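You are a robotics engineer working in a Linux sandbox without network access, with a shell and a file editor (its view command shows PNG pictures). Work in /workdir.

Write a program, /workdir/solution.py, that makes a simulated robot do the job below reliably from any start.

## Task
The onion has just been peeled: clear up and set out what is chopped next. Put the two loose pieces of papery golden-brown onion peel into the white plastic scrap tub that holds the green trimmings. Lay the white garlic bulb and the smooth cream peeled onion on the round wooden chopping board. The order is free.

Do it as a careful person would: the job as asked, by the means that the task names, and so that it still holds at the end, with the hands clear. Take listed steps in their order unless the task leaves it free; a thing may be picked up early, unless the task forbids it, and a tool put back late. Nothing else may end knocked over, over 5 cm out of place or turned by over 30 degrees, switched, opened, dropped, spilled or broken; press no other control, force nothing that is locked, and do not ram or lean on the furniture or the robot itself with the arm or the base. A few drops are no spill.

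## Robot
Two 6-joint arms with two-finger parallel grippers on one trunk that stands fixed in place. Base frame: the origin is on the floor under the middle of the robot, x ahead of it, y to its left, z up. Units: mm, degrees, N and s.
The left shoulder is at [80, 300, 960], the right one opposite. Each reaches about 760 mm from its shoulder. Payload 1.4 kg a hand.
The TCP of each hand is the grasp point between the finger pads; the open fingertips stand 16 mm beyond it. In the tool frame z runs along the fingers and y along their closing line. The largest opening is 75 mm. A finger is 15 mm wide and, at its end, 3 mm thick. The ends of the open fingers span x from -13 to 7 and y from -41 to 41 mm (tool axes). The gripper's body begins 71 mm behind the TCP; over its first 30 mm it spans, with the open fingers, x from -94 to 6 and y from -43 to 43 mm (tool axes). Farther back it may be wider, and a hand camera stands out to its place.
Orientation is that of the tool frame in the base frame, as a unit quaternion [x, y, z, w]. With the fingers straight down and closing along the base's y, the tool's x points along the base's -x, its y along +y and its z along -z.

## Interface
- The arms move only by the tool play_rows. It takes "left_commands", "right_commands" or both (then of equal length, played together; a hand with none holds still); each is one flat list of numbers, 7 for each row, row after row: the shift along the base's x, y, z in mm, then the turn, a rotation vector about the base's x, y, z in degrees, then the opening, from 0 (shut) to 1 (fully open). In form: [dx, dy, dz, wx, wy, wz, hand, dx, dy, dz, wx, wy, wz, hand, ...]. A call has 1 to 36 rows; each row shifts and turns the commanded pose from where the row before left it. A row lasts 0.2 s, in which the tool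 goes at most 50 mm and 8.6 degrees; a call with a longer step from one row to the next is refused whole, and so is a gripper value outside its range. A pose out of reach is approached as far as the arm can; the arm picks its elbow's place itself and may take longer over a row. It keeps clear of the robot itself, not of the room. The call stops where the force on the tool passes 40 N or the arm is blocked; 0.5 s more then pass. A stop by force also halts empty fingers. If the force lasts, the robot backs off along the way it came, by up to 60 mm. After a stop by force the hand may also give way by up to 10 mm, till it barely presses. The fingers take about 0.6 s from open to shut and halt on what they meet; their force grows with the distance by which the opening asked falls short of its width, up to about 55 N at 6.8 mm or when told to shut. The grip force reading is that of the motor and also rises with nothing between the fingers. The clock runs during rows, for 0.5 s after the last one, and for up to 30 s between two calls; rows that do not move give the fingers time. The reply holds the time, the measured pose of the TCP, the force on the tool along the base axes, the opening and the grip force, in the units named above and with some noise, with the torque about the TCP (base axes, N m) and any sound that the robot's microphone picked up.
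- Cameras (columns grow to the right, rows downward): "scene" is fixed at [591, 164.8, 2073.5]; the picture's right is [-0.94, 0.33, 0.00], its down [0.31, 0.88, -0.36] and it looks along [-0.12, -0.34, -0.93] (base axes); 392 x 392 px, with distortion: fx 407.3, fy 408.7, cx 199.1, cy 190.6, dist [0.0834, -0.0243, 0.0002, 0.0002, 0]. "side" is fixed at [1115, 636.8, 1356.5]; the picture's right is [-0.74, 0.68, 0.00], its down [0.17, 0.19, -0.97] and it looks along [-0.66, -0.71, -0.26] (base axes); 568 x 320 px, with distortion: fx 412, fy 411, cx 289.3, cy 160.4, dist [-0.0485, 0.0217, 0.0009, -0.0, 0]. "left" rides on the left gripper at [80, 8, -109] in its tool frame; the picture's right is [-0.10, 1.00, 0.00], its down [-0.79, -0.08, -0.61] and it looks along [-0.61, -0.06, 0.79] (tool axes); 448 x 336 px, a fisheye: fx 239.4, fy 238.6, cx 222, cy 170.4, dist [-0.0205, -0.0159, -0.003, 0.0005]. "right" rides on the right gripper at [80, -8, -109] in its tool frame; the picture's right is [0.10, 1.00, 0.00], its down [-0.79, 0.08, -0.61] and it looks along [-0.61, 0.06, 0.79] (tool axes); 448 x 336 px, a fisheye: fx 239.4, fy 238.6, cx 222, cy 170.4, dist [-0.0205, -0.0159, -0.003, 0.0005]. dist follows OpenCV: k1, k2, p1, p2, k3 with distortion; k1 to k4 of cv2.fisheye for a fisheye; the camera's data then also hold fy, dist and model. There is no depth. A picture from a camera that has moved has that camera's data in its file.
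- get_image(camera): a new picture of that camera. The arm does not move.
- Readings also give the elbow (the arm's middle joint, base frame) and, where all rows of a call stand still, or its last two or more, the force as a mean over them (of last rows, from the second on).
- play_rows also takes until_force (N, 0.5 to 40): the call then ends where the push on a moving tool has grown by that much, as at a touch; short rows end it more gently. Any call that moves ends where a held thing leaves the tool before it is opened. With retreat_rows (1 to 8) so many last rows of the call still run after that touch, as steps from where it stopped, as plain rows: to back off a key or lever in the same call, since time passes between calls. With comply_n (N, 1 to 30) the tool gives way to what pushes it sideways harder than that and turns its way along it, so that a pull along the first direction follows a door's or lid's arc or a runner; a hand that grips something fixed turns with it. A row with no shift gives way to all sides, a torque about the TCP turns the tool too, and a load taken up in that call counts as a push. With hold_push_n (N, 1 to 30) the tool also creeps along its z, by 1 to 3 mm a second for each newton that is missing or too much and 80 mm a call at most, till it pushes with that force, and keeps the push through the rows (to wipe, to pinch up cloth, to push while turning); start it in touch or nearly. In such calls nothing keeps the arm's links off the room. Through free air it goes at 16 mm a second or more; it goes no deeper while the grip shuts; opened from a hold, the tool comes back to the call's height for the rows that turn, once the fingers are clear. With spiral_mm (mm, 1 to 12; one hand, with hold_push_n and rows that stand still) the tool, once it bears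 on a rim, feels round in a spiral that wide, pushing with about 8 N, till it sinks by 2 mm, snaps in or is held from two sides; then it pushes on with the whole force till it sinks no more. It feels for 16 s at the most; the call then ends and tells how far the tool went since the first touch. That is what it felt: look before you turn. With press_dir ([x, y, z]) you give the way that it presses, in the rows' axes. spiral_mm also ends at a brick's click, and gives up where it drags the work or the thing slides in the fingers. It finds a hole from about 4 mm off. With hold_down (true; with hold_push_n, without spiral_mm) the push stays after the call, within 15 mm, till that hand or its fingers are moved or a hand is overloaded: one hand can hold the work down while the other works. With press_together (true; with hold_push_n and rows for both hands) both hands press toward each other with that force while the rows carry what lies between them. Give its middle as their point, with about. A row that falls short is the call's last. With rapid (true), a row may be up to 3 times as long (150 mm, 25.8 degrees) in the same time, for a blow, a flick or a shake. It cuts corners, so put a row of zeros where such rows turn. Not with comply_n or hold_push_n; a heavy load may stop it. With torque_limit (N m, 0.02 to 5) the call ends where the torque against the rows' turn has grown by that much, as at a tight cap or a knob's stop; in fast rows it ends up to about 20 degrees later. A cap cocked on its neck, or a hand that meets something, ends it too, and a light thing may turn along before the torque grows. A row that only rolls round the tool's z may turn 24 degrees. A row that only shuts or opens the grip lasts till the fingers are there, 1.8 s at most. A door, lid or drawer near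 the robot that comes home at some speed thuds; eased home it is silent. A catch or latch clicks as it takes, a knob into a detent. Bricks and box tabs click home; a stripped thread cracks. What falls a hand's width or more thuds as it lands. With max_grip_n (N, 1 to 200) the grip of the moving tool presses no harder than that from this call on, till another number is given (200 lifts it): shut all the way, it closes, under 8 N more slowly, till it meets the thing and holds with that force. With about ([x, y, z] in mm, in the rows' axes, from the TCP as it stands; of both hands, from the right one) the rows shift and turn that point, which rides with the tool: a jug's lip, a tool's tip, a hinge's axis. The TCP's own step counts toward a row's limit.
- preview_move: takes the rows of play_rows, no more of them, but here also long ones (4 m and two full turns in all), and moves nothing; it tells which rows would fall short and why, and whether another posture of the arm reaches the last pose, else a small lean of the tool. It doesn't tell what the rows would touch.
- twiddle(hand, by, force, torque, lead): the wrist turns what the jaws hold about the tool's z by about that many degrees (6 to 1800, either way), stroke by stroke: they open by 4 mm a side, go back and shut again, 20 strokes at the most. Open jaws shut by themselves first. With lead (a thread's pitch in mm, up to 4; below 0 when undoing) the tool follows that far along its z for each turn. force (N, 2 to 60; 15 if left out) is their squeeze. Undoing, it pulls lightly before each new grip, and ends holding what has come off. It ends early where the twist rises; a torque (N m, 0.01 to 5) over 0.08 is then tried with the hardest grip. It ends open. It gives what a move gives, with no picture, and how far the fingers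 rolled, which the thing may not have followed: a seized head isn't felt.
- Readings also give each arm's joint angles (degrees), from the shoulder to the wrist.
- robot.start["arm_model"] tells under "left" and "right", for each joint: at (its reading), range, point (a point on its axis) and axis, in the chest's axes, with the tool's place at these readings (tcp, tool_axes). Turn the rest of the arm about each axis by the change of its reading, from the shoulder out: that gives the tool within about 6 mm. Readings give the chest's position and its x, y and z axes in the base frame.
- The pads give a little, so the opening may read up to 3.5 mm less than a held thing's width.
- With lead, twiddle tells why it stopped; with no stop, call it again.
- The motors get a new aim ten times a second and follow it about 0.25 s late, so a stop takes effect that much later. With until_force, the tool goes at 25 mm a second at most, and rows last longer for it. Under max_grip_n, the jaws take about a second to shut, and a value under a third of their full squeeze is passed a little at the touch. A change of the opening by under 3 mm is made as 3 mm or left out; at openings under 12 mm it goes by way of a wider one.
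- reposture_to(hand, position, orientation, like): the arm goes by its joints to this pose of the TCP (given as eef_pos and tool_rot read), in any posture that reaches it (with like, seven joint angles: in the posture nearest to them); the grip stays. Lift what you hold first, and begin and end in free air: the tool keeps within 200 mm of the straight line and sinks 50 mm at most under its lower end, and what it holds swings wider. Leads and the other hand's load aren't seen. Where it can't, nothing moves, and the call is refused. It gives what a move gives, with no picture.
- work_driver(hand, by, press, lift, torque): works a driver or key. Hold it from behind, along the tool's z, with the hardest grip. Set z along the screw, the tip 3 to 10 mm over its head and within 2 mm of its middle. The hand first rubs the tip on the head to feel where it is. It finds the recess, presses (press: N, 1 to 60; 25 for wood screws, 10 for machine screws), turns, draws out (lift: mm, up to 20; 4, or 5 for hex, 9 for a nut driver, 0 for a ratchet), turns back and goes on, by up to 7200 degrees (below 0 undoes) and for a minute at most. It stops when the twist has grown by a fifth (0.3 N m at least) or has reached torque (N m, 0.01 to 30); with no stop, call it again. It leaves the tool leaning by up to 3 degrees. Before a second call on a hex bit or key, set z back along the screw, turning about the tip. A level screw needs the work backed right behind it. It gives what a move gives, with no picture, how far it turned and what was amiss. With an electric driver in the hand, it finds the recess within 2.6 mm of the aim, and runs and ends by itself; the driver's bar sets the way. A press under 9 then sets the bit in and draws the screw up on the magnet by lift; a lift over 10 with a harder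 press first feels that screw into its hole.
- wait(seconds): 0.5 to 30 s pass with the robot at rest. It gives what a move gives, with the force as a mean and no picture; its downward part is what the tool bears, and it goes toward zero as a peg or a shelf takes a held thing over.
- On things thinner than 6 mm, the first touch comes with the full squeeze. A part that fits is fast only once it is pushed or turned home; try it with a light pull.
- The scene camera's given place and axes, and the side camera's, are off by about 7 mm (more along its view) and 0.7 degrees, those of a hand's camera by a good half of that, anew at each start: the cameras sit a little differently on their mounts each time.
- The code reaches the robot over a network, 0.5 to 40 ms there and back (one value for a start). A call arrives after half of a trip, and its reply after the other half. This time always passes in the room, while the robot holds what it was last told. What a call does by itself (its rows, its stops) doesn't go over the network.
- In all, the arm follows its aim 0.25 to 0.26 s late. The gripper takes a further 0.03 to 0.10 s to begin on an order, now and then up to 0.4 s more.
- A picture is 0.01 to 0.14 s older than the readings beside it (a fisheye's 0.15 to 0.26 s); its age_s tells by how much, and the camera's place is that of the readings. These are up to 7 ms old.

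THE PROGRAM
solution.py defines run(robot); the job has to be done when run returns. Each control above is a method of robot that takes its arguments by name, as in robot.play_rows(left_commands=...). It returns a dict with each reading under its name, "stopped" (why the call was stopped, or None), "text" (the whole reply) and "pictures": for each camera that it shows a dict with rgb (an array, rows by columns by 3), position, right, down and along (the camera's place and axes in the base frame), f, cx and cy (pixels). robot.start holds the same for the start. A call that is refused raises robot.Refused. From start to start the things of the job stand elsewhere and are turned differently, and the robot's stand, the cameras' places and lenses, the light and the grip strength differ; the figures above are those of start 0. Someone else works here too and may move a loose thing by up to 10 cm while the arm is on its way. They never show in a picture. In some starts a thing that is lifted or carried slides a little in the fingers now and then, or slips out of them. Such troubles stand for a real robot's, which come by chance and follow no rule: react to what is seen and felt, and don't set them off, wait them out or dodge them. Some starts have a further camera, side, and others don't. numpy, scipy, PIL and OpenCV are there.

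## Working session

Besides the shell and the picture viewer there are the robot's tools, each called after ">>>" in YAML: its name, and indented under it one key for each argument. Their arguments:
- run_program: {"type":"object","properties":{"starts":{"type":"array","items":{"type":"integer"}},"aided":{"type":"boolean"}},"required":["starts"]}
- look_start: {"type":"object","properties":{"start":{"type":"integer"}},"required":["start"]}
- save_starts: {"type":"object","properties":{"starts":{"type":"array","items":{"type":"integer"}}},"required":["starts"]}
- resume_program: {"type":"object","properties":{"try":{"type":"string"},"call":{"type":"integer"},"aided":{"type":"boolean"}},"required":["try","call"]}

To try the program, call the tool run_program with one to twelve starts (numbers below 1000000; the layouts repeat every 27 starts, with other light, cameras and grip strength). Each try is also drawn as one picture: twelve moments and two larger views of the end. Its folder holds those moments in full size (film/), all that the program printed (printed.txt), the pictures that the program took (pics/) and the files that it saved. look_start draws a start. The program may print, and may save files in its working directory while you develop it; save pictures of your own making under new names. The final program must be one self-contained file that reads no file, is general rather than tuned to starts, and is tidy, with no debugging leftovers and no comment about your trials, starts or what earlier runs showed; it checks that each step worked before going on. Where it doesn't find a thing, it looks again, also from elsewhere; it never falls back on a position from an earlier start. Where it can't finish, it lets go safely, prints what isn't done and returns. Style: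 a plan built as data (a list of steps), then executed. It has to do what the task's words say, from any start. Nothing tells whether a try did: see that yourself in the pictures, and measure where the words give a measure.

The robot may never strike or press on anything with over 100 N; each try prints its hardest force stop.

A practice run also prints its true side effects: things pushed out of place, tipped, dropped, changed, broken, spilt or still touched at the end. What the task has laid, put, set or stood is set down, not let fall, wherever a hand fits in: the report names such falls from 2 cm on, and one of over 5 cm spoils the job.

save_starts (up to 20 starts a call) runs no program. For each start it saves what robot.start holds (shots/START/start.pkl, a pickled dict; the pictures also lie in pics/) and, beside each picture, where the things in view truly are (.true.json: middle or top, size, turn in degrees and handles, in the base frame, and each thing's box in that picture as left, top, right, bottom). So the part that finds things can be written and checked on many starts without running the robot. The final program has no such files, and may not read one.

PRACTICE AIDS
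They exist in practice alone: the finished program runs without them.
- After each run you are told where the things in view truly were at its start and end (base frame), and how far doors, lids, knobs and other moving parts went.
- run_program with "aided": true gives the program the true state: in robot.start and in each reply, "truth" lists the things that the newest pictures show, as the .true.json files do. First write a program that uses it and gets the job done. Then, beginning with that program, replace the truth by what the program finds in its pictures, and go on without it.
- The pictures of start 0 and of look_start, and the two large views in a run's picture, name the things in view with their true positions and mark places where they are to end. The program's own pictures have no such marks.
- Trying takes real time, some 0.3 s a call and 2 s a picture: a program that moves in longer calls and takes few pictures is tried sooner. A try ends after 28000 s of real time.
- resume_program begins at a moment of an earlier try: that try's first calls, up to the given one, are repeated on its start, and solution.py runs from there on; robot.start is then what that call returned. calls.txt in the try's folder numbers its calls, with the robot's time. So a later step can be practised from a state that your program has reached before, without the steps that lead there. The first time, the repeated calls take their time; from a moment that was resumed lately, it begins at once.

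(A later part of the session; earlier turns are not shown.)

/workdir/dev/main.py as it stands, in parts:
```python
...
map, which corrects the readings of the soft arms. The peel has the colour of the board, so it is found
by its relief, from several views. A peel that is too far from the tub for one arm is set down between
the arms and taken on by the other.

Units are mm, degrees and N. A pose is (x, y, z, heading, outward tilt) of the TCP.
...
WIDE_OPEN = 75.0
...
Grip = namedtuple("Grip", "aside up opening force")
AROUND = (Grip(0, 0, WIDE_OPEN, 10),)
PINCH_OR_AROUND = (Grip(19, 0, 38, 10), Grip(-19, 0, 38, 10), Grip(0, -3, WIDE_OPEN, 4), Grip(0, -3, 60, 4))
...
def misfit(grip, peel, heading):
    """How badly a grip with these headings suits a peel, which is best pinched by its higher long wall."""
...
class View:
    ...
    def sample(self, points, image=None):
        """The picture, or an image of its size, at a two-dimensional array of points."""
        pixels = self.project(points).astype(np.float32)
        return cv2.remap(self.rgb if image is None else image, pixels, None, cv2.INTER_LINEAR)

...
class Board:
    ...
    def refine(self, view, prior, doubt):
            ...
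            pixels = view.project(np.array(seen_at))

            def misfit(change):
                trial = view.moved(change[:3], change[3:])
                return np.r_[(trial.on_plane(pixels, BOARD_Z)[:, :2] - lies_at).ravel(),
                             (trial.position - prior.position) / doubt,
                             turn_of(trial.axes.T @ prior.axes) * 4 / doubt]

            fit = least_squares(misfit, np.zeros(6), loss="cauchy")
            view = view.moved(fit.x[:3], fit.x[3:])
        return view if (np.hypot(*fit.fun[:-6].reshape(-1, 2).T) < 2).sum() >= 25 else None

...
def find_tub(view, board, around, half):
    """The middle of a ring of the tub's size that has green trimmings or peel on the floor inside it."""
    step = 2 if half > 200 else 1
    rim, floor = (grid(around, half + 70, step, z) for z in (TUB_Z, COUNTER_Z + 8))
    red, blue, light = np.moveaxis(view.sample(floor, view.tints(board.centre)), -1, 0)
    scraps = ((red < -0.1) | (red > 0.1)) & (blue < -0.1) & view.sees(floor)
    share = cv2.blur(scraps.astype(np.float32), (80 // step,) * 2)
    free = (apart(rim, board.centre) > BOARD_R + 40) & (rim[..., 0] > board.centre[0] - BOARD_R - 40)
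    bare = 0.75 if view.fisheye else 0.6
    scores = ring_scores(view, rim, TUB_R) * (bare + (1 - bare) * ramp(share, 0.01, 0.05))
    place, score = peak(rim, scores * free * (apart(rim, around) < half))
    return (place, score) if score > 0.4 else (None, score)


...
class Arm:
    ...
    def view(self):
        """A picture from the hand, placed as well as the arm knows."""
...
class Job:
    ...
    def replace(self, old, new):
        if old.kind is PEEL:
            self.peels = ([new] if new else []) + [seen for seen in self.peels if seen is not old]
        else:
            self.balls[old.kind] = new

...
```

```bash
cd /workdir; sed -n 850,1300p dev/main.py
```

```text
    # ---- looking

    def terrain(self, without=None):
        sightings = [seen for seen in (*self.balls.values(), *self.peels) if seen and seen is not without]
        return self.fixtures.with_things(sightings, self.tub)

    def rest(self, arm):
        if apart(arm.pose(), arm.rest_pose()) < 25:
            return
        if self.fixtures:
            arm.travel(arm.rest_pose(), self.terrain())
        else:
            arm.follow([np.maximum(arm.pose(), [0, -np.inf, 1030, -np.inf, -np.inf]), arm.rest_pose()], 30)

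    def take_stock(self):
        """Takes the hands out of the way and maps the counter afresh."""
        for arm in self.arms:
            self.rest(arm)
        scene = View(self.robot.get_image(camera="scene")["pictures"]["scene"])
        for arm in self.arms:
            scene.hide(placed(arm.pose(), arm.outline()))
        self.board = board = Board(scene)
        self.tub = find_tub(scene, board, board.centre - [150, 300, 0], 480)[0]
        self.balls = {kind: find_ball(kind, scene, board, board.centre, 480) or seen
                      for kind, seen in self.balls.items()}
        self.hide_others(scene)
        self.spots = self.outside_tub(spot_peels(scene, board))
        strays = [seen for seen in self.spots if seen.place[2] == COUNTER_Z and seen.score > 0.5]
        self.peels = strays + [seen for seen in self.peels if seen.place[2] == BOARD_Z
                               or all(apart(seen.place, stray.place) > 100 for stray in strays)]
        known = [(seen.place + [0, 0, seen.kind.belly], seen.kind.radius + 6)
                 for seen in (*self.balls.values(), *self.peels) if seen]
        if self.tub is not None:
            known += [(self.tub, TUB_R + 10), (self.tub - [0, 0, 75], TUB_R)]
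        self.fixtures = Terrain.from_scene(scene, board, known)

    def hide_others(self, view):
        """Blanks the onion and the garlic, so that they are not taken for peel."""
        for seen in filter(None, self.balls.values()):
            view.hide(outline_of(seen))

    def outside_tub(self, peels):
        return [seen for seen in peels if self.tub is None or apart(seen.place, self.tub) > TUB_R - 8]

    def look(self, arm):
        view = arm.view()
        located = self.board.locate(view, wide=not arm.calibrated)
        if located:
            arm.correct(view, located)
        for other in self.arms:
            if not other.calibrated:
                other.shift = arm.shift
        return located or view

    def employ(self, arm):
        """Makes room for the arm and, at first, lets it find its true place from the board."""
        for other in self.arms:
            if other is not arm:
                self.rest(other)
        for inward in (110, 50, 160):
            if not arm.calibrated:
                place = self.board.centre - inward * toward(arm.bearing(self.board.centre))
                arm.travel(arm.viewpoint(place, self.terrain()), self.terrain())
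                self.look(arm)
        if not arm.calibrated:
            raise Trouble(f"the {arm.side} camera cannot make out the board")

    def nearest_arm(self, place):
        arm = min(self.arms, key=lambda arm: apart(arm.shoulder, place))
        self.employ(arm)
        return arm

    def look_at(self, arm, place, swings=(0,)):
        terrain = self.terrain()
        pose, views = arm.viewpoint(place, terrain), []
        for swing in swings:
            arm.travel(arm.swung(pose, swing), terrain)
            views.append(self.look(arm))
        return views

    def search_places(self):
        """Places that cover the near part of the board and the counter beside it."""
        offsets = [(-110, -50), (-20, -110), (-140, 80), (20, 10), (-150, -270), (-190, 230), (-150, -440)]
        places = self.board.centre + np.c_[offsets, np.zeros(len(offsets))]
        places[:, 2] = self.board.ground(places)
        return list(places)

    def peels_in(self, views, place, half):
        for view in views:
            self.hide_others(view)
        return self.outside_tub(find_peels(views + [self.board.scene], self.board, place, half))

    def seek_peel(self):
        """Looks where peel was seen or may be, and then all over; a peel on the counter comes first."""
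        visited = []
        for place in [seen.place for seen in self.peels + self.spots] + self.search_places():
            if any(apart(place, other) < 50 for other in visited):
                continue
            visited.append(place)
            found = self.peels_in(self.look_at(self.nearest_arm(place), place + [0, 0, 10], (-7, 0, 7)), place, 150)
            self.peels = found + [seen for seen in self.peels if apart(seen.place, place) > 50
                                  and all(apart(seen.place, other.place) > 42 for other in found)]
            if self.binned >= PEELS and not found:
                return None
            for seen in found:
                if self.choose_grasp(seen, self.arms):
                    return seen
        raise Missing("no more peel is to be seen within reach")

    def seek_ball(self, kind):
        seen = self.balls[kind]
        for place in ([seen.place] if seen else []) + self.search_places()[::-1]:
            view, = self.look_at(self.nearest_arm(place), place + [0, 0, kind.belly])
            self.balls[kind] = find_ball(kind, view, self.board, place, 130)
            if self.balls[kind]:
                return self.balls[kind]
        raise Missing(f"the {kind.name} is not to be seen")

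    def sight_tub(self, arm, view, around, half):
        """Whether the view shows the tub; the size of its rim also tells how far the arm sags."""
        (tub, _), sag = max(((find_tub(view.moved([0, 0, -sag]), self.board, around, half), sag)
                             for sag in (0, 5, 10, 15)), key=lambda fit: fit[0][1] - 0.002 * fit[1])
        if tub is not None:
            self.tub, arm.shift = tub, arm.shift - [0, 0, sag]
        return tub is not None

    def seek_tub(self, arm):
        for place in ([] if self.tub is None else [self.tub]) + self.search_places()[:-4:-2]:
            if self.sight_tub(arm, *self.look_at(arm, np.r_[place[:2], TUB_Z - 20]), place, 125):
                return
        raise Missing("the tub is not to be seen")

    def replace(self, old, new):
        if old.kind is PEEL:
            self.peels = ([new] if new else []) + [seen for seen in self.peels if seen is not old]
        else:
            self.balls[old.kind] = new

    # ---- planning

    def grasps(self, arm, seen, planned):
        """For each of the TILTS the best (cost, pose at the thing's middle, grip); near the planned is better."""
        terrain, grips = self.terrain(without=seen), seen.kind.grips
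        heading = arm.bearing(seen.place) + np.arange(-84, 85, 6.0)[:, None]
        middles = poses_at(seen.place + [0, 0, seen.kind.grasp] - 4 * toward(heading), heading, TILTS)
        base = ((heading - arm.bearing(seen.place)) / 45) ** 2 + ((TILTS - 20) / 20) ** 2
        if planned is not None:
            base = base + np.minimum(((heading - planned[3]) / 30) ** 2, 4)
        costs = []
        for grip in grips:
            poses = shifted(middles, 0, grip.aside, grip.up)
            passed = [poses, shifted(poses, up=14), *(shifted(middles, HOVER, way * SIDESTEP) for way in (1, -1))]
            costs.append(base + arm.strain(np.array(passed)).max(0)
                         + (misfit(grip, seen, heading) + 3 * self.misses[grip] if seen.kind is PEEL else 0)
                         + sum(terrain.crowding(placed(shifted(poses, back), hand_points(grip.opening)))
                               for back in (0, 30)))
        costs = np.array(costs)
        best = [np.unravel_index(costs[..., k].argmin(), costs.shape[:2]) for k in range(len(TILTS))]
        return [(costs[g, h, k], middles[h, k], grips[g]) for k, (g, h) in enumerate(best)]

    def set_downs(self, arm, seen):
        """For each of the TILTS the best place to set the thing down, as (cost, pose).

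        The onion and the garlic go on the board, a peel to where both arms reach it well.
        """
        terrain, kind, centre = self.terrain(without=seen), seen.kind, self.board.centre
        spots = (grid((480, 0), 140, 14, 0) if kind is PEEL else grid(centre, 180, 15, 0)).reshape(-1, 3)
        spots[:, 2] = self.board.ground(spots)
        rim = BOARD_R - apart(spots, centre)
        if kind is PEEL:
            fit = (np.abs(rim) > 45) & (spots[:, 0] > centre[0] - COUNTER_EDGE + 45)
            cost = (np.clip(np.max([apart(spots, a.shoulder) for a in self.arms], 0) - 500, 0, None) / 8
                    + np.clip(centre[0] - COUNTER_EDGE + 100 - spots[:, 0], 0, None) / 8)
        else:
            fit, cost = rim > 50, np.clip((95 - rim) / 15, 0, None) ** 2
        cost = cost + apart(spots, seen.place) / 150
        for room, weight in ((6, 30), (20, 4), (35, 2)):
            ring = np.vstack([scale * toward(np.arange(0, 360, 12)) for scale in np.linspace(0, kind.radius + room, 7)])
            cost = cost + weight * (terrain.depth(spots[:, None] + ring, 2) > 1)
        order = np.argsort(np.where(fit, cost + np.clip(apart(spots, arm.shoulder) - 480, 0, None) / 10, np.inf))[:60]
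        spots, cost = spots[order, None, None], cost[order, None, None]
        heading = arm.bearing(spots) + np.arange(-30, 31, 15.0)[:, None]
        poses = poses_at(spots + [0, 0, kind.grasp] - 4 * toward(heading), heading, TILTS)
        cost = (cost + ((heading - (0 if kind is PEEL else arm.bearing(spots))) / 30) ** 2
                + arm.strain(np.array([poses, shifted(poses, up=25), shifted(poses, HOVER)])).max(0)
                + terrain.crowding(placed(poses, hand_points(WIDE_OPEN))))
        return [(cost[..., k].min(), peak(poses[..., k, :], -cost[..., k])[0]) for k in range(len(TILTS))]

    def way_into_tub(self, arm, outline, aside):
        """The poses over the tub and for letting go, as low in it as the hand fits; or None."""
        terrain, lowest = self.terrain(), COUNTER_Z + PEEL.grasp + (15, 27)[min(self.binned, 1)]
        swing, tilt, ahead, rise = (a.ravel() for a in np.meshgrid(
            (-15, 0, 15), TILTS, np.arange(-16, 17, 4), np.arange(0, 22, 3)))
        heading = arm.bearing(self.tub) + swing
        middle = self.tub + aside * toward(heading + 90)
        inside = poses_at(middle + ahead[:, None] * toward(heading) + (lowest + rise - TUB_Z)[:, None] * [0, 0, 1],
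                          heading, tilt)
        above = poses_at(middle + [0, 0, 50] + (ahead / 2 - 6)[:, None] * toward(heading), heading, tilt)
        cost = (np.maximum(arm.strain(inside), arm.strain(above)) + rise / 4 + (swing / 15) ** 2
                + ((tilt - arm.pose()[4]) / 25) ** 2)
        for share in (0, 0.25, 0.5):
            points = placed(inside + share * (above - inside), outline)
            cost = cost + terrain.crowding(points) / 2 + IMPOSSIBLE * (terrain.depth(points, 2) > 0)
        return (above[cost.argmin()], inside[cost.argmin()]) if cost.min() < IMPOSSIBLE else None

    def reaches_tub(self, arm):
        tub = self.search_places()[-1] if self.tub is None else self.tub
        return apart(arm.shoulder, tub) <= max(535, min(apart(other.shoulder, tub) for other in self.arms))

    def choose_grasp(self, seen, arms, planned=None):
        """The best (arm, pose, grip), with regard to where the thing has to go from there; or None."""
        options = []
        for arm in arms:
            if seen.kind is PEEL and self.reaches_tub(arm):
                onward = np.zeros(len(TILTS))
            else:
                onward = [cost + 10 for cost, _ in self.set_downs(arm, seen)]
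            options += [(cost + more, arm, pose, grip)
                        for (cost, pose, grip), more in zip(self.grasps(arm, seen, planned), onward)]
        cost, *best = min(options, key=lambda option: option[0])
        return best if cost < IMPOSSIBLE else None

    # ---- acting

    def inspect(self, arm, seen, pose):
        """Comes close over the thing and finds it once more; None if it is no longer there."""
        arm.travel(shifted(pose, HOVER), self.terrain())
        if seen.kind is not PEEL:
            arm.follow([shifted(pose, 62)], 15)
            return find_ball(seen.kind, self.look(arm), self.board, seen.place, 42)
        views = []
        for back, aside in ((HOVER, SIDESTEP), (HOVER, -SIDESTEP), (50, 0)):
            arm.follow([shifted(pose, back, aside)], 20)
            views.append(self.look(arm))
        return next(iter(self.peels_in(views, seen.place, 30)), None)

    def close_in(self, seen):
        """Looks and plans in turn till the grasp is certain; returns (arm, sighting, pose, grip)."""
        arms, planned = self.arms, None
        for _ in range(4):
            grasp = self.choose_grasp(seen, arms, planned) or self.choose_grasp(seen, self.arms)
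            if grasp is None:
                raise Trouble(f"no hand can get at the {seen.kind.name}")
            arm, pose, grip = grasp
            if arms == [arm] and apart(pose, planned) < 15 and np.abs(pose - planned)[3:].max() < 25:
                return arm, seen, shifted(pose, 0, grip.aside, grip.up), grip
            self.employ(arm)
            fresh = self.inspect(arm, seen, pose)
            if fresh is None:
                raise Trouble(f"the {seen.kind.name} is no longer where it was")
            self.replace(seen, fresh)
            seen, arms, planned = fresh, [arm], pose
        raise Trouble(f"the place of the {seen.kind.name} is not certain")

    def pick_up(self, seen):
        """Takes the thing and lifts it; returns the arm."""
        kind = seen.kind
        arm, seen, pose, grip = self.close_in(seen)
        self.misses[grip] += 1
        arm.opening = grip.opening
        arm.settle(shifted(pose, 42), within=2.5)
        arm.follow([shifted(pose, 8)], 10)
        arm.settle(pose, 5)
        entry, pose = pose, shifted(pose, 0, -0.6 * grip.aside)
        if grip.aside:  # the outer finger has to touch first, so that the wall rolls up and not away
            arm.settle(pose, 4, within=2.5)
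        arm.shut(grip.force)
        if not kind.widths[0] < arm.width() < kind.widths[1]:
            raise Trouble(f"the fingers missed the {kind.name}")
        self.replace(seen, None)
        self.laid.discard(kind)
        seen = seen._replace(place=seen.place + (pose - entry)[:3])
        arm.held = Held(seen, arm.pose(), grip)
        arm.load = (outline_of(seen) - arm.pose()[:3]) @ attitude(arm.pose())
        arm.lag = np.zeros(3)
        arm.follow([shifted(pose, up=14), shifted(pose, 30, up=14)], 8)
        arm.check_hold()
        self.misses.clear()
        return arm

    def set_down(self, arm):
        """Sets the held thing down on a free place."""
        seen, grasp, _ = arm.held
        cost, pose = self.set_downs(arm, seen)[np.abs(TILTS - grasp[4]).argmin()]
        if cost >= IMPOSSIBLE:
            raise Trouble(f"there is no place for the {seen.kind.name}")
        self.lower(arm, pose[:3] + 4 * toward(pose[3]) - [0, 0, seen.kind.grasp], pose[3])
        self.laid.add(seen.kind)

    def lower(self, arm, place, heading):
        """Stands the held thing on the place as it stood before, and draws the hand back."""
        seen, grasp, grip = arm.held
        swing = heading - grasp[3]
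        pose = poses_at(place + turn([0, 0, swing]) @ (grasp[:3] - seen.place) + [0, 0, 0.5], heading, grasp[4])
        arm.travel(shifted(pose, 15, up=14), self.terrain())
        self.look(arm)
        arm.follow([shifted(pose, up=8)], 8)
        arm.settle(pose, 4)
        arm.check_hold()
        arm.let_go(grip.opening)
        self.replace(seen, seen._replace(place=place, heading=seen.heading + swing, score=0))
        arm.follow([shifted(pose, 10, up=6), shifted(pose, HOVER)], 12)
        arm.set_opening(WIDE_OPEN)

    def put_in_tub(self, arm):
        """Lowers the held peel into the tub and lets go; False if the tub is out of this arm's reach."""
        for _ in range(3):
            self.seek_tub(arm)
            opening, planned = arm.width() + 16, self.tub
            way = self.way_into_tub(arm, np.vstack([hand_points(opening), arm.load]), 0.55 * arm.held.grip.aside)
            if way is None:
                return False
            arm.travel(way[0], self.terrain())
            arm.settle(way[0], within=3)
            if self.sight_tub(arm, self.look(arm), planned, 20):
                break
        else:
            raise Trouble("the tub does not show under the hand")
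        above, inside = (pose + np.r_[self.tub - planned, 0, 0] for pose in way)
        arm.settle(above, within=2.5)
        arm.settle((above + inside) / 2, within=2.5)
        arm.follow([inside], 8)
        arm.check_hold()
        arm.let_go(opening)
        arm.follow([above], 10)
        arm.set_opening(WIDE_OPEN)
        if not (shows_peel(self.look(arm), self.board, self.tub)
                or shows_peel(self.look_at(arm, self.tub - [0, 0, 20])[0], self.board, self.tub)):
            raise Trouble("the peel does not show in the tub")
        self.binned += 1
        return True

    def carry_out(self, step):
        seen = self.seek_peel() if step.kind is PEEL else self.seek_ball(step.kind)
        if seen and not self.holds(step):
            arm = self.pick_up(seen)
            if not (step.kind is PEEL and self.reaches_tub(arm) and self.put_in_tub(arm)):
                self.set_down(arm)

    def holds(self, step):
        """Whether the step is done: no peel that was binned lies outside; what was laid was seen to stay."""
        if step.kind is PEEL:
            return min(self.binned, PEELS - len(self.peels)) >= step.count
        seen = self.balls[step.kind]
        return (step.kind in self.laid and seen is not None and seen.score > 0
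                and apart(seen.place, self.board.centre) < BOARD_R - 25)

    def recover(self, arm):
        """Frees the hand: what it still holds goes back to where it lay."""
        if arm.held:
            try:
                arm.shut(arm.held.grip.force)
                arm.check_hold()
                return self.lower(arm, arm.held.seen.place, arm.held.pose[3])
            except (Trouble, self.robot.Refused) as trouble:
                print(trouble)
        if arm.pose()[2] < TUB_Z + 20:
            arm.let_go(max(arm.width() + 10, 30))
            arm.follow([shifted(arm.pose(), 10, up=10), shifted(arm.pose(), 45, up=20)], 10)
        arm.let_go(WIDE_OPEN)


def run(robot):
    job, tries, undone = Job(robot), Counter(), PLAN
    for _ in range(TRIES * (len(PLAN) + 1)):
        step = None
        try:
            for arm in job.arms:
                if arm.held or arm.opening < WIDE_OPEN:
                    job.recover(arm)
            job.take_stock()
            undone = [step for step in PLAN if not job.holds(step)]
            step = next((step for step in undone if tries[step] < TRIES), None)
            if step is None:
                break
            tries[step] += 1
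            job.carry_out(step)
        except (Trouble, robot.Refused) as trouble:
            print(trouble)
            tries[step] += 2 * isinstance(trouble, Missing)
    for step in undone:
        print(f"not done: {step.kind.name} {step.count} {step.goal}")
```

```bash
cd /workdir; cp dev/main.py dev/main_v3.py; python3 - <<'E'
import re
p='dev/main.py'; s=open(p).read()
def rep(a,b,n=1):
    global s
    assert s.count(a)==n,(a,s.count(a)); s=s.replace(a,b)
rep('''by its relief, from several views. A peel that is too far from the tub for one arm is set down between
the arms and taken on by the other.
''','''by its relief, from several views, and it is pinched by one wall. A peel that is too far from the tub for
one arm is set down between the arms and taken on by the other.
''')
rep("def misfit(change):","def residuals(change):")
rep('least_squares(misfit, np.zeros(6)','least_squares(residuals, np.zeros(6)')
rep('red, blue, light = np.moveaxis(view.sample(floor,','red, blue, _ = np.moveaxis(view.sample(floor,')
rep('AROUND = (Grip(0, 0, WIDE_OPEN, 10),)','AROUND = (Grip(0, 0, WIDE_OPEN, 15),)')
open(p,'w').write(s)
E
awk 'length>120{print FILENAME": "FNR}' dev/main.py; python3 -m pyflakes dev/main.py 2>&1 | head; cat dev/mk.sh; sed -n 1,200p dev/trace.py; sh dev/mk.sh; ls runs | tail -8
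```

```text
python3.13: No module named pyflakes
cd /workdir/dev; cat main.py trace.py > ../solution.py; python3 -m pyflakes main.py 2>/dev/null; python3 -c "import ast;ast.parse(open('../solution.py').read())"


# ---- development tracing
import pickle, time, traceback
np.set_printoptions(precision=1,suppress=True,linewidth=220)
class _Robot:
    def __init__(s,r): s.r=r; s.start=r.start; s.Refused=r.Refused; s.truth={}; s.n=0; s.t=0; s.pics=0; s.note(r.start)
    def note(s,r):
        if r.get('truth'):
            for n in {t['name'] for t in r['truth']}: s.truth[n]=[t for t in r['truth'] if t['name']==n]
        s.t=r.get('t',s.t)
    def play_rows(s,**k):
        r=s.r.play_rows(**k); s.n+=1; s.note(r); h='left' if 'left_commands' in k else 'right'
        f=np.linalg.norm(r[h+'_contact_force'])
        odd=[l for l in r['text'].split('\n') if any(w in l.lower() for w in ('short','sound','thud','reach','click'))]
        if r['stopped'] or odd: print('   !',s.n,r['stopped'],odd,'F %.0f'%f)
        return r
    def get_image(s,**k):
        r=s.r.get_image(**k); s.n+=1; s.pics+=1; s.note(r); return r
_F=open('trace.txt','w')
_print=print
def print(*a,**k):
    _print(*a,file=_F); _F.flush()
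    if a and not str(a[0]).startswith('['): _print(*[str(x)[:160] for x in a])
_R=None; _LOG=[]; _J=None
def _say(*a): print('[%d t%.0f]'%(_R.n,_R.t),*a)
def _err(name,place,heading=None):
    T=_R.truth.get(name)
    if not T or _OFF is None: return ''
    t=min(T,key=lambda t:apart(np.array(t['centre'])+_OFF,place)); e=(place-np.array(t['centre'])-_OFF)[:2]
    return ' ERR %s'%e+('' if heading is None else ' %.0f (tilt %s)'%((heading-t['yaw']+90)%180-90,t['tilt']))
_OFF=None
def _s(f): return 'None' if f is None else '%s %s h%.0f r%d s%.2f%s'%(f.kind.name.split()[-1],f.place,f.heading,f.roll,f.score,_err(f.kind.name,f.place,f.heading if f.kind is PEEL else None))
def _pack(x):
    if isinstance(x,View): return dict(view=(x.picture,x.position,x.axes,x.free>0))
    if isinstance(x,Board): return dict(board=_pack(x.scene))
    if isinstance(x,Kind): return x.name
    if isinstance(x,Sighting): return tuple(_pack(a) for a in x)
    if isinstance(x,(list,tuple)): return [_pack(a) for a in x]
    return x
def _wrap(owner,name,after,keep=False):
    f=owner[name] if isinstance(owner,dict) else getattr(owner,name)
    def g(*a,**k):
        r=f(*a,**k); after(r,*a,**k)
        if keep: _LOG.append((name,_R.n,_pack(a),_pack(r),dict(_R.truth),_OFF))
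        return r
    if isinstance(owner,dict): owner[name]=g
    else: setattr(owner,name,g)
def _stock(r,j):
    global _OFF
    if 'round chopping board' in _R.truth: _OFF=(j.board.centre-_R.truth['round chopping board'][0]['centre'])*[1,1,0]
    _say('STOCK board',j.board.centre,'tub',j.tub,'' if j.tub is None else _err('scrap tub',j.tub),'|',*[_s(b)+' |' for b in [*j.balls.values(),*j.peels]])
    _say('  spots',*[_s(b)+' |' for b in j.spots])
    _LOG.append(('stock',_R.n,_pack(j.board),j.fixtures.heights.astype(np.int16),dict(_R.truth),_OFF))
_wrap(Job,'take_stock',_stock)
_wrap(Board,'locate',lambda r,b,v,wide:_say('  locate',('WIDE' if wide else ''),'FAILED' if r is None else '%.2f d %s %s'%(b.likeness(r),r.position-v.position,turn_of(r.axes.T@v.axes))))
_wrap(Job,'employ',lambda r,j,a:_say('employ',a.side,'shift',a.shift,'twist',a.twist,'mount',a.mount))
_wrap(globals(),'find_peels',lambda r,*a:_say(' peels',*[_s(f)+' |' for f in r]),True)
_wrap(globals(),'find_ball',lambda r,k,v,*a:v.fisheye and _say(' ball',_s(r)),True)
_wrap(globals(),'find_tub',lambda r,v,*a:v.fisheye and _say('  locate tub',r[0],'%.2f'%r[1]),True)
_wrap(Job,'sight_tub',lambda r,j,a,*x:_say(' tub',r,j.tub,'' if j.tub is None else _err('scrap tub',j.tub),'shift',a.shift))
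_wrap(Job,'choose_grasp',lambda r,j,seen,arms,pl=None:_say(' grasp NONE') if r is None else _say(' grasp',r[0].side,r[1],'%d/%d'%(r[2].aside,r[2].opening),'cost %.1f'%j.grasps(r[0],seen,None)[int(np.argmin(abs(TILTS-r[1][4])))][0]))
_wrap(Arm,'settle',lambda r,a,p,*x,**k:_say('  settle',p,'off',a.pose()-p,'F',np.array(a.reply[a.side+'_contact_force'])))
_wrap(Arm,'set_opening',lambda r,a,o,**k:_say('  opening %.0f -> %.1f grip %.1f'%(o,a.width(),a.reply[a.side+'_gripper_force'])))
_wrap(globals(),'shows_peel',lambda r,*a:_say(' shows_peel',r),True)
_wrap(Job,'pick_up',lambda a,j,seen:(_R.get_image(camera=a.side),_say(' lifted w %.1f'%a.width(),[(t['centre'],t['yaw'],t['tilt']) for t in _R.truth.get(seen.kind.name,[])],'tcp',a.pose()-(0 if _OFF is None else np.r_[_OFF,0,0]))))
_run=run
def run(robot):
    global _R
    _R=_Robot(robot); t0=time.process_time()
    try: _run(_R)
    except Exception: _print(traceback.format_exc())
    pickle.dump(_LOG,open('log.pkl','wb'))
    print('END t %.0f calls %d pics %d cpu %.0f'%(_R.t,_R.n,_R.pics,time.process_time()-t0))
010_start117
010_start120
011_start111
011_start115
011_start120
011_start121
011_start122
011_start123
```

>>> run_program:
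  starts: [124,125,126,127,128,129,130,131]
  aided: true

```text
start 124: the program ran to its end; ended at 371 s after 235 calls; force stops 0; side effects: none; picture: runs/012_start124/film.png
truly, at the start (base frame, mm): onion peel middle [482.0, 314.0, 950.0], turned 125.0 degrees; scrap tub middle [457.0, -238.0, 952.0], turned -100.0 degrees; onion peel middle [599.0, 264.0, 951.0], turned 113.0 degrees; garlic bulb middle [420.0, 460.0, 936.0], turned -90.0 degrees; round chopping board middle [636.0, 300.0, 925.0], turned -155.0 degrees; peeled onion middle [512.0, 18.0, 936.0], turned -89.0 degrees; dishwasher program dial middle [383.0, 350.0, 777.0], turned to 0.0 degrees (shut 0.0, open 240.0); green onion trimming middle [441.0, -234.0, 916.0], turned -5.0 degrees; green onion trimming middle [449.0, -258.0, 916.0], turned -15.0 degrees; green onion trimming middle [449.0, -217.0, 916.0], turned -20.0 degrees; dishwasher power button middle [392.0, 410.0, 771.0], slid to -0.0 (shut 0.0, open 2.0); green onion trimming middle [484.0, -238.0, 916.0], turned -90.0 degrees; green onion trimming middle [460.0, 106.0, 912.0], turned -55.0 degrees; dishwasher start button middle [392.0, 70.0, 771.0], slid to -0.0 (shut 0.0, open 2.0); garlic chip middle [606.0, 216.0, 942.0], turned -72.0 degrees; silicone spatula middle [475.0, 600.0, 916.0], turned 70.0 degrees
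truly, at the end (base frame, mm): onion peel middle [469.0, -258.0, 928.0], turned -145.0 degrees; scrap tub middle [457.0, -238.0, 952.0], turned -100.0 degrees; onion peel middle [458.0, -228.0, 929.0], turned -176.0 degrees; garlic bulb middle [490.0, 317.0, 966.0], turned -88.0 degrees; round chopping board middle [636.0, 300.0, 925.0], turned -155.0 degrees; peeled onion middle [528.0, 223.0, 966.0], turned -67.0 degrees; green onion trimming middle [449.0, -258.0, 916.0], turned -15.0 degrees; green onion trimming middle [441.0, -235.0, 916.0], turned -5.0 degrees; dishwasher program dial middle [383.0, 350.0, 777.0], turned to 0.0 degrees (shut 0.0, open 240.0); dishwasher power button middle [392.0, 410.0, 771.0], slid to -0.0 (shut 0.0, open 2.0); green onion trimming middle [448.0, -217.0, 916.0], turned -20.0 degrees; silicone spatula middle [475.0, 600.0, 916.0], turned 70.0 degrees; green onion trimming middle [460.0, 106.0, 912.0], turned -55.0 degrees; dishwasher start button middle [392.0, 70.0, 771.0], slid to -0.0 (shut 0.0, open 2.0)
truly, parts that move: dishwasher program dial turns from 0 (shut) to 240 (open) degrees: 0 at the start, 0 to 0 on the way, 0 at the end; dishwasher power button slides from 0 (shut) to 2 (open) mm: -0 at the start, -0 to -0 on the way, -0 at the end; dishwasher start button slides from 0 (shut) to 2 (open) mm: -0 at the start, -0 to -0 on the way, -0 at the end; left peninsula cupboard door turns from 0 (shut) to 108 (open) degrees: 0 at the start, 0 to 0 on the way, 0 at the end; hob front left knob turns from 0 (shut) to 160 (open) degrees: 0 at the start, 0 to 0 on the way, 0 at the end
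END t 371 calls 235 pics 56 cpu 58

start 125: the program ran to its end; ended at 354 s after 230 calls; force stops 0; side effects: none; picture: runs/012_start125/film.png
truly, at the start (base frame, mm): onion peel middle [482.0, 189.0, 950.0], turned 170.0 degrees; scrap tub middle [454.0, -218.0, 952.0], turned 107.0 degrees; onion peel middle [592.0, 161.0, 951.0], turned -84.0 degrees; garlic bulb middle [420.0, 460.0, 936.0], turned -90.0 degrees; round chopping board middle [636.0, 300.0, 925.0], turned -155.0 degrees; peeled onion middle [512.0, 18.0, 936.0], turned -89.0 degrees; dishwasher program dial middle [383.0, 350.0, 777.0], turned to 0.0 degrees (shut 0.0, open 240.0); green onion trimming middle [430.0, -231.0, 916.0], turned 117.0 degrees; dishwasher power button middle [392.0, 410.0, 771.0], slid to -0.0 (shut 0.0, open 2.0); green onion trimming middle [471.0, -233.0, 916.0], turned -173.0 degrees; green onion trimming middle [452.0, -197.0, 916.0], turned -168.0 degrees; green onion trimming middle [470.0, -214.0, 916.0], turned -158.0 degrees; green onion trimming middle [460.0, 106.0, 912.0], turned -55.0 degrees; dishwasher start button middle [392.0, 70.0, 771.0], slid to -0.0 (shut 0.0, open 2.0); garlic chip middle [606.0, 216.0, 942.0], turned -72.0 degrees; silicone spatula middle [475.0, 600.0, 916.0], turned 70.0 degrees
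truly, at the end (base frame, mm): onion peel middle [439.0, -226.0, 932.0], turned 176.0 degrees; scrap tub middle [454.0, -218.0, 952.0], turned 107.0 degrees; onion peel middle [456.0, -220.0, 928.0], turned -40.0 degrees; garlic bulb middle [504.0, 285.0, 966.0], turned -93.0 degrees; round chopping board middle [636.0, 300.0, 925.0], turned -155.0 degrees; peeled onion middle [558.0, 191.0, 966.0], turned -69.0 degrees; green onion trimming middle [430.0, -231.0, 916.0], turned 117.0 degrees; green onion trimming middle [451.0, -195.0, 916.0], turned -171.0 degrees; green onion trimming middle [473.0, -209.0, 916.0], turned -159.0 degrees; silicone spatula middle [475.0, 600.0, 916.0], turned 70.0 degrees; green onion trimming middle [460.0, 106.0, 912.0], turned -55.0 degrees; salt shaker middle [600.0, 685.0, 954.0], turned -90.0 degrees
truly, parts that move: dishwasher program dial turns from 0 (shut) to 240 (open) degrees: 0 at the start, 0 to 0 on the way, 0 at the end; dishwasher power button slides from 0 (shut) to 2 (open) mm: -0 at the start, -0 to -0 on the way, -0 at the end; dishwasher start button slides from 0 (shut) to 2 (open) mm: -0 at the start, -0 to -0 on the way, -0 at the end; left peninsula cupboard door turns from 0 (shut) to 108 (open) degrees: 0 at the start, 0 to 0 on the way, 0 at the end; hob front left knob turns from 0 (shut) to 160 (open) degrees: 0 at the start, 0 to 0 on the way, 0 at the end
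END t 354 calls 230 pics 53 cpu 54

start 126: the program ran to its end; ended at 362 s after 231 calls; force stops 0; side effects: none; picture: runs/012_start126/film.png
truly, at the start (base frame, mm): onion peel middle [459.0, 248.0, 950.0], turned -59.0 degrees; scrap tub middle [450.0, -255.0, 952.0], turned -39.0 degrees; onion peel middle [620.0, 171.0, 951.0], turned -90.0 degrees; garlic bulb middle [420.0, 460.0, 936.0], turned -90.0 degrees; round chopping board middle [636.0, 300.0, 925.0], turned -155.0 degrees; peeled onion middle [512.0, 18.0, 936.0], turned -89.0 degrees; dishwasher program dial middle [383.0, 350.0, 777.0], turned to 0.0 degrees (shut 0.0, open 240.0); dishwasher power button middle [392.0, 410.0, 771.0], slid to -0.0 (shut 0.0, open 2.0); green onion trimming middle [438.0, -267.0, 916.0], turned 56.0 degrees; green onion trimming middle [428.0, -252.0, 916.0], turned 41.0 degrees; green onion trimming middle [464.0, -271.0, 916.0], turned 46.0 degrees; green onion trimming middle [463.0, -231.0, 916.0], turned -29.0 degrees; green onion trimming middle [460.0, 106.0, 912.0], turned -55.0 degrees; dishwasher start button middle [392.0, 70.0, 771.0], slid to -0.0 (shut 0.0, open 2.0); garlic chip middle [606.0, 216.0, 942.0], turned -72.0 degrees; silicone spatula middle [475.0, 600.0, 916.0], turned 70.0 degrees
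truly, at the end (base frame, mm): onion peel middle [448.0, -256.0, 936.0], turned 7.0 degrees; scrap tub middle [450.0, -255.0, 952.0], turned -39.0 degrees; onion peel middle [459.0, -252.0, 926.0], turned -16.0 degrees; garlic bulb middle [507.0, 284.0, 966.0], turned -100.0 degrees; round chopping board middle [636.0, 300.0, 925.0], turned -155.0 degrees; peeled onion middle [543.0, 192.0, 966.0], turned -72.0 degrees; green onion trimming middle [438.0, -268.0, 916.0], turned 56.0 degrees; green onion trimming middle [428.0, -252.0, 916.0], turned 42.0 degrees; green onion trimming middle [463.0, -230.0, 916.0], turned -28.0 degrees; silicone spatula middle [475.0, 600.0, 916.0], turned 70.0 degrees; green onion trimming middle [460.0, 106.0, 912.0], turned -55.0 degrees
truly, parts that move: dishwasher program dial turns from 0 (shut) to 240 (open) degrees: 0 at the start, 0 to 0 on the way, 0 at the end; dishwasher power button slides from 0 (shut) to 2 (open) mm: -0 at the start, -0 to -0 on the way, -0 at the end; dishwasher start button slides from 0 (shut) to 2 (open) mm: -0 at the start, -0 to -0 on the way, -0 at the end; left peninsula cupboard door turns from 0 (shut) to 108 (open) degrees: 0 at the start, 0 to 0 on the way, 0 at the end
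END t 362 calls 231 pics 53 cpu 54

start 127: the program ran to its end; ended at 296 s after 181 calls; force stops 0; side effects: none; picture: runs/012_start127/film.png
truly, at the start (base frame, mm): onion peel middle [588.0, 137.0, 950.0], turned 161.0 degrees; scrap tub middle [470.0, -294.0, 952.0], turned 150.0 degrees; onion peel middle [514.0, 34.0, 951.0], turned -22.0 degrees; garlic bulb middle [420.0, 310.0, 936.0], turned -90.0 degrees; round chopping board middle [636.0, 150.0, 925.0], turned -155.0 degrees; peeled onion middle [512.0, -132.0, 936.0], turned -89.0 degrees; dishwasher power button middle [392.0, 260.0, 771.0], slid to -0.0 (shut 0.0, open 2.0); green onion trimming middle [454.0, -280.0, 916.0], turned -125.0 degrees; green onion trimming middle [461.0, -320.0, 916.0], turned 160.0 degrees; dishwasher program dial middle [383.0, 200.0, 777.0], turned to 0.0 degrees (shut 0.0, open 240.0); green onion trimming middle [479.0, -280.0, 916.0], turned -115.0 degrees; green onion trimming middle [492.0, -293.0, 916.0], turned -130.0 degrees; silicone spatula middle [475.0, 450.0, 916.0], turned 70.0 degrees; dishwasher start button middle [392.0, -80.0, 771.0], slid to -0.0 (shut 0.0, open 2.0); green onion trimming middle [460.0, -44.0, 912.0], turned -55.0 degrees; salt shaker middle [600.0, 535.0, 954.0], turned -90.0 degrees
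truly, at the end (base frame, mm): onion peel middle [466.0, -299.0, 934.0], turned -165.0 degrees; scrap tub middle [470.0, -294.0, 952.0], turned 150.0 degrees; onion peel middle [465.0, -306.0, 924.0], turned -2.0 degrees; garlic bulb middle [484.0, 150.0, 966.0], turned -111.0 degrees; round chopping board middle [636.0, 150.0, 925.0], turned -155.0 degrees; peeled onion middle [525.0, 52.0, 966.0], turned -73.0 degrees; green onion trimming middle [460.0, -323.0, 916.0], turned 163.0 degrees; green onion trimming middle [454.0, -280.0, 916.0], turned -125.0 degrees; silicone spatula middle [475.0, 450.0, 916.0], turned 70.0 degrees; green onion trimming middle [479.0, -278.0, 916.0], turned -114.0 degrees; green onion trimming middle [493.0, -293.0, 916.0], turned -130.0 degrees; dishwasher program dial middle [383.0, 200.0, 777.0], turned to 0.0 degrees (shut 0.0, open 240.0); salt shaker middle [600.0, 535.0, 954.0], turned -90.0 degrees; green onion trimming middle [460.0, -44.0, 912.0], turned -55.0 degrees
truly, parts that move: dishwasher power button slides from 0 (shut) to 2 (open) mm: -0 at the start, -0 to -0 on the way, -0 at the end; dishwasher program dial turns from 0 (shut) to 240 (open) degrees: 0 at the start, 0 to 0 on the way, 0 at the end; dishwasher start button slides from 0 (shut) to 2 (open) mm: -0 at the start, -0 to -0 on the way, -0 at the end; hob front left knob turns from 0 (shut) to 160 (open) degrees: 0 at the start, 0 to 0 on the way, 0 at the end
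END t 296 calls 181 pics 44 cpu 47

start 128: the program ran to its end; ended at 226 s after 148 calls; force stops 0; side effects: none; picture: runs/012_start128/film.png
truly, at the start (base frame, mm): onion peel middle [514.0, 279.0, 950.0], turned -35.0 degrees; scrap tub middle [459.0, -27.0, 952.0], turned 141.0 degrees; onion peel middle [620.0, 271.0, 951.0], turned -90.0 degrees; garlic bulb middle [420.0, 560.0, 936.0], turned -90.0 degrees; round chopping board middle [636.0, 400.0, 925.0], turned -155.0 degrees; peeled onion middle [512.0, 118.0, 936.0], turned -89.0 degrees; green onion trimming middle [460.0, 206.0, 912.0], turned -55.0 degrees; dishwasher start button middle [392.0, 170.0, 771.0], slid to -0.0 (shut 0.0, open 2.0); dishwasher program dial middle [383.0, 450.0, 777.0], turned to 0.0 degrees (shut 0.0, open 240.0); dishwasher power button middle [392.0, 510.0, 771.0], slid to -0.0 (shut 0.0, open 2.0); green onion trimming middle [446.0, -51.0, 916.0], turned 151.0 degrees; green onion trimming middle [445.0, -11.0, 916.0], turned -133.0 degrees; green onion trimming middle [481.0, -30.0, 916.0], turned -139.0 degrees; green onion trimming middle [470.0, -15.0, 916.0], turned -124.0 degrees; kitchen scale tare button middle [604.0, -575.0, 929.0], slid to -0.0 (shut 0.0, open 2.0); bag of flour middle [619.0, -335.0, 614.0], turned -85.0 degrees
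truly, at the end (base frame, mm): onion peel middle [467.0, -35.0, 932.0], turned -37.0 degrees; scrap tub middle [459.0, -27.0, 952.0], turned 141.0 degrees; onion peel middle [449.0, -37.0, 925.0], turned -60.0 degrees; garlic bulb middle [505.0, 382.0, 966.0], turned -81.0 degrees; round chopping board middle [636.0, 400.0, 925.0], turned -155.0 degrees; peeled onion middle [547.0, 306.0, 966.0], turned -66.0 degrees; green onion trimming middle [460.0, 206.0, 912.0], turned -55.0 degrees; silicone spatula middle [475.0, 700.0, 916.0], turned 70.0 degrees; green onion trimming middle [443.0, -55.0, 916.0], turned 148.0 degrees
truly, parts that move: dishwasher start button slides from 0 (shut) to 2 (open) mm: -0 at the start, -0 to -0 on the way, -0 at the end; dishwasher program dial turns from 0 (shut) to 240 (open) degrees: 0 at the start, 0 to 0 on the way, 0 at the end; dishwasher power button slides from 0 (shut) to 2 (open) mm: -0 at the start, -0 to -0 on the way, -0 at the end; kitchen scale tare button slides from 0 (shut) to 2 (open) mm: -0 at the start, -0 to -0 on the way, -0 at the end; hob front left knob turns from 0 (shut) to 160 (open) degrees: 0 at the start, 0 to 0 on the way, 0 at the end
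END t 226 calls 148 pics 34 cpu 30

start 129: the program ran to its end; ended at 347 s after 222 calls; force stops 0; side effects: none; picture: runs/012_start129/film.png
truly, at the start (base frame, mm): onion peel middle [484.0, 189.0, 950.0], turned -20.0 degrees; scrap tub middle [465.0, -197.0, 952.0], turned -56.0 degrees; onion peel middle [603.0, 276.0, 951.0], turned 133.0 degrees; garlic bulb middle [420.0, 460.0, 936.0], turned -90.0 degrees; round chopping board middle [636.0, 300.0, 925.0], turned -155.0 degrees; peeled onion middle [512.0, 18.0, 936.0], turned -89.0 degrees; dishwasher program dial middle [383.0, 350.0, 777.0], turned to 0.0 degrees (shut 0.0, open 240.0); green onion trimming middle [450.0, -205.0, 916.0], turned 39.0 degrees; green onion trimming middle [445.0, -188.0, 916.0], turned 24.0 degrees; dishwasher power button middle [392.0, 410.0, 771.0], slid to -0.0 (shut 0.0, open 2.0); green onion trimming middle [473.0, -217.0, 916.0], turned 29.0 degrees; green onion trimming middle [484.0, -178.0, 916.0], turned -46.0 degrees; green onion trimming middle [460.0, 106.0, 912.0], turned -55.0 degrees; dishwasher start button middle [392.0, 70.0, 771.0], slid to -0.0 (shut 0.0, open 2.0); garlic chip middle [606.0, 216.0, 942.0], turned -72.0 degrees; silicone spatula middle [475.0, 600.0, 916.0], turned 70.0 degrees
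truly, at the end (base frame, mm): onion peel middle [475.0, -190.0, 924.0], turned -7.0 degrees; scrap tub middle [465.0, -197.0, 952.0], turned -56.0 degrees; onion peel middle [470.0, -199.0, 936.0], turned 180.0 degrees; garlic bulb middle [489.0, 295.0, 966.0], turned -96.0 degrees; round chopping board middle [636.0, 300.0, 925.0], turned -155.0 degrees; peeled onion middle [548.0, 206.0, 966.0], turned -68.0 degrees; dishwasher program dial middle [383.0, 350.0, 777.0], turned to 0.0 degrees (shut 0.0, open 240.0); green onion trimming middle [449.0, -207.0, 916.0], turned 39.0 degrees; green onion trimming middle [444.0, -185.0, 916.0], turned 30.0 degrees; green onion trimming middle [473.0, -217.0, 916.0], turned 29.0 degrees; silicone spatula middle [475.0, 600.0, 916.0], turned 70.0 degrees; green onion trimming middle [487.0, -176.0, 916.0], turned -40.0 degrees; green onion trimming middle [460.0, 106.0, 912.0], turned -55.0 degrees
truly, parts that move: dishwasher program dial turns from 0 (shut) to 240 (open) degrees: 0 at the start, 0 to 0 on the way, 0 at the end; dishwasher power button slides from 0 (shut) to 2 (open) mm: -0 at the start, -0 to -0 on the way, -0 at the end; dishwasher start button slides from 0 (shut) to 2 (open) mm: -0 at the start, -0 to -0 on the way, -0 at the end; left peninsula cupboard door turns from 0 (shut) to 108 (open) degrees: 0 at the start, 0 to 0 on the way, 0 at the end; hob front left knob turns from 0 (shut) to 160 (open) degrees: 0 at the start, 0 to 0 on the way, 0 at the end
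END t 347 calls 222 pics 53 cpu 56

start 130: the program ran to its end; ended at 232 s after 149 calls; force stops 0; side effects: none; picture: runs/012_start130/film.png
truly, at the start (base frame, mm): onion peel middle [526.0, 411.0, 950.0], turned -126.0 degrees; scrap tub middle [445.0, -53.0, 952.0], turned 151.0 degrees; onion peel middle [578.0, 264.0, 951.0], turned -53.0 degrees; garlic bulb middle [420.0, 560.0, 936.0], turned -90.0 degrees; round chopping board middle [636.0, 400.0, 925.0], turned -155.0 degrees; peeled onion middle [512.0, 118.0, 936.0], turned -89.0 degrees; green onion trimming middle [436.0, -79.0, 916.0], turned 161.0 degrees; green onion trimming middle [429.0, -39.0, 916.0], turned -124.0 degrees; green onion trimming middle [467.0, -52.0, 916.0], turned -129.0 degrees; green onion trimming middle [454.0, -39.0, 916.0], turned -114.0 degrees; silicone spatula middle [475.0, 700.0, 916.0], turned 70.0 degrees; kitchen scale tare button middle [604.0, -575.0, 929.0], slid to -0.0 (shut 0.0, open 2.0); bag of flour middle [619.0, -335.0, 614.0], turned -85.0 degrees; left peninsula cupboard door middle [431.0, -108.0, 511.0], turned to 0.0 degrees (shut 0.0, open 108.0); kitchen scale middle [690.0, -520.0, 919.0], turned -90.0 degrees; salt shaker middle [600.0, 785.0, 954.0], turned -90.0 degrees
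truly, at the end (base frame, mm): onion peel middle [438.0, -65.0, 932.0], turned 157.0 degrees; scrap tub middle [445.0, -53.0, 952.0], turned 151.0 degrees; onion peel middle [450.0, -58.0, 928.0], turned -50.0 degrees; garlic bulb middle [502.0, 384.0, 966.0], turned -80.0 degrees; round chopping board middle [636.0, 400.0, 925.0], turned -155.0 degrees; peeled onion middle [560.0, 293.0, 966.0], turned -68.0 degrees; dishwasher program dial middle [383.0, 450.0, 777.0], turned to 0.0 degrees (shut 0.0, open 240.0); green onion trimming middle [460.0, 206.0, 912.0], turned -55.0 degrees; green onion trimming middle [434.0, -82.0, 916.0], turned 160.0 degrees; silicone spatula middle [475.0, 700.0, 916.0], turned 70.0 degrees; green onion trimming middle [429.0, -39.0, 916.0], turned -124.0 degrees; green onion trimming middle [468.0, -52.0, 916.0], turned -129.0 degrees
truly, parts that move: kitchen scale tare button slides from 0 (shut) to 2 (open) mm: -0 at the start, -0 to -0 on the way, -0 at the end; left peninsula cupboard door turns from 0 (shut) to 108 (open) degrees: 0 at the start, 0 to 0 on the way, 0 at the end; dishwasher start button slides from 0 (shut) to 2 (open) mm: -0 at the start, -0 to -0 on the way, -0 at the end; dishwasher program dial turns from 0 (shut) to 240 (open) degrees: 0 at the start, 0 to 0 on the way, 0 at the end; hob front left knob turns from 0 (shut) to 160 (open) degrees: 0 at the start, 0 to 0 on the way, 0 at the end; dishwasher power button slides from 0 (shut) to 2 (open) mm: -0 at the start, -0 to -0 on the way, -0 at the end
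   ! 1 None ['left hand out of reach, approached as far as the arm can: row 5 (row 5: joint 4 at its end (1 is at the shoulder); short by 14.0 mm and 0.0 degrees)'] F 9
END t 232 calls 149 pics 34 cpu 31

start 131: the program ran to its end; ended at 366 s after 225 calls; force stops 0; side effects: none; picture: runs/012_start131/film.png
truly, at the start (base frame, mm): onion peel middle [482.0, 296.0, 950.0], turned -178.0 degrees; scrap tub middle [460.0, -234.0, 952.0], turned 58.0 degrees; onion peel middle [613.0, 256.0, 951.0], turned -90.0 degrees; garlic bulb middle [420.0, 460.0, 936.0], turned -90.0 degrees; round chopping board middle [636.0, 300.0, 925.0], turned -155.0 degrees; peeled onion middle [512.0, 18.0, 936.0], turned -89.0 degrees; dishwasher program dial middle [383.0, 350.0, 777.0], turned to 0.0 degrees (shut 0.0, open 240.0); green onion trimming middle [434.0, -224.0, 916.0], turned 67.0 degrees; green onion trimming middle [460.0, -256.0, 916.0], turned 138.0 degrees; dishwasher power button middle [392.0, 410.0, 771.0], slid to -0.0 (shut 0.0, open 2.0); green onion trimming middle [473.0, -244.0, 916.0], turned 153.0 degrees; green onion trimming middle [475.0, -218.0, 916.0], turned 143.0 degrees; green onion trimming middle [460.0, 106.0, 912.0], turned -55.0 degrees; dishwasher start button middle [392.0, 70.0, 771.0], slid to -0.0 (shut 0.0, open 2.0); garlic chip middle [606.0, 216.0, 942.0], turned -72.0 degrees; silicone spatula middle [475.0, 600.0, 916.0], turned 70.0 degrees
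truly, at the end (base frame, mm): onion peel middle [461.0, -248.0, 928.0], turned -167.0 degrees; scrap tub middle [464.0, -233.0, 952.0], turned 57.0 degrees; onion peel middle [463.0, -234.0, 936.0], turned -171.0 degrees; garlic bulb middle [502.0, 283.0, 966.0], turned -92.0 degrees; round chopping board middle [636.0, 300.0, 925.0], turned -155.0 degrees; peeled onion middle [545.0, 193.0, 966.0], turned -70.0 degrees; green onion trimming middle [463.0, -258.0, 916.0], turned 141.0 degrees; green onion trimming middle [439.0, -222.0, 916.0], turned 67.0 degrees; dishwasher program dial middle [383.0, 350.0, 777.0], turned to 0.0 degrees (shut 0.0, open 240.0); green onion trimming middle [479.0, -239.0, 916.0], turned 147.0 degrees; green onion trimming middle [479.0, -217.0, 916.0], turned 142.0 degrees; silicone spatula middle [475.0, 600.0, 916.0], turned 70.0 degrees; green onion trimming middle [460.0, 106.0, 912.0], turned -55.0 degrees
truly, parts that move: dishwasher program dial turns from 0 (shut) to 240 (open) degrees: 0 at the start, 0 to 0 on the way, 0 at the end; dishwasher power button slides from 0 (shut) to 2 (open) mm: -0 at the start, -0 to -0 on the way, -0 at the end; dishwasher start button slides from 0 (shut) to 2 (open) mm: -0 at the start, -0 to -0 on the way, -0 at the end; left peninsula cupboard door turns from 0 (shut) to 108 (open) degrees: 0 at the start, 0 to 0 on the way, 0 at the end
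END t 366 calls 225 pics 53 cpu 55
```

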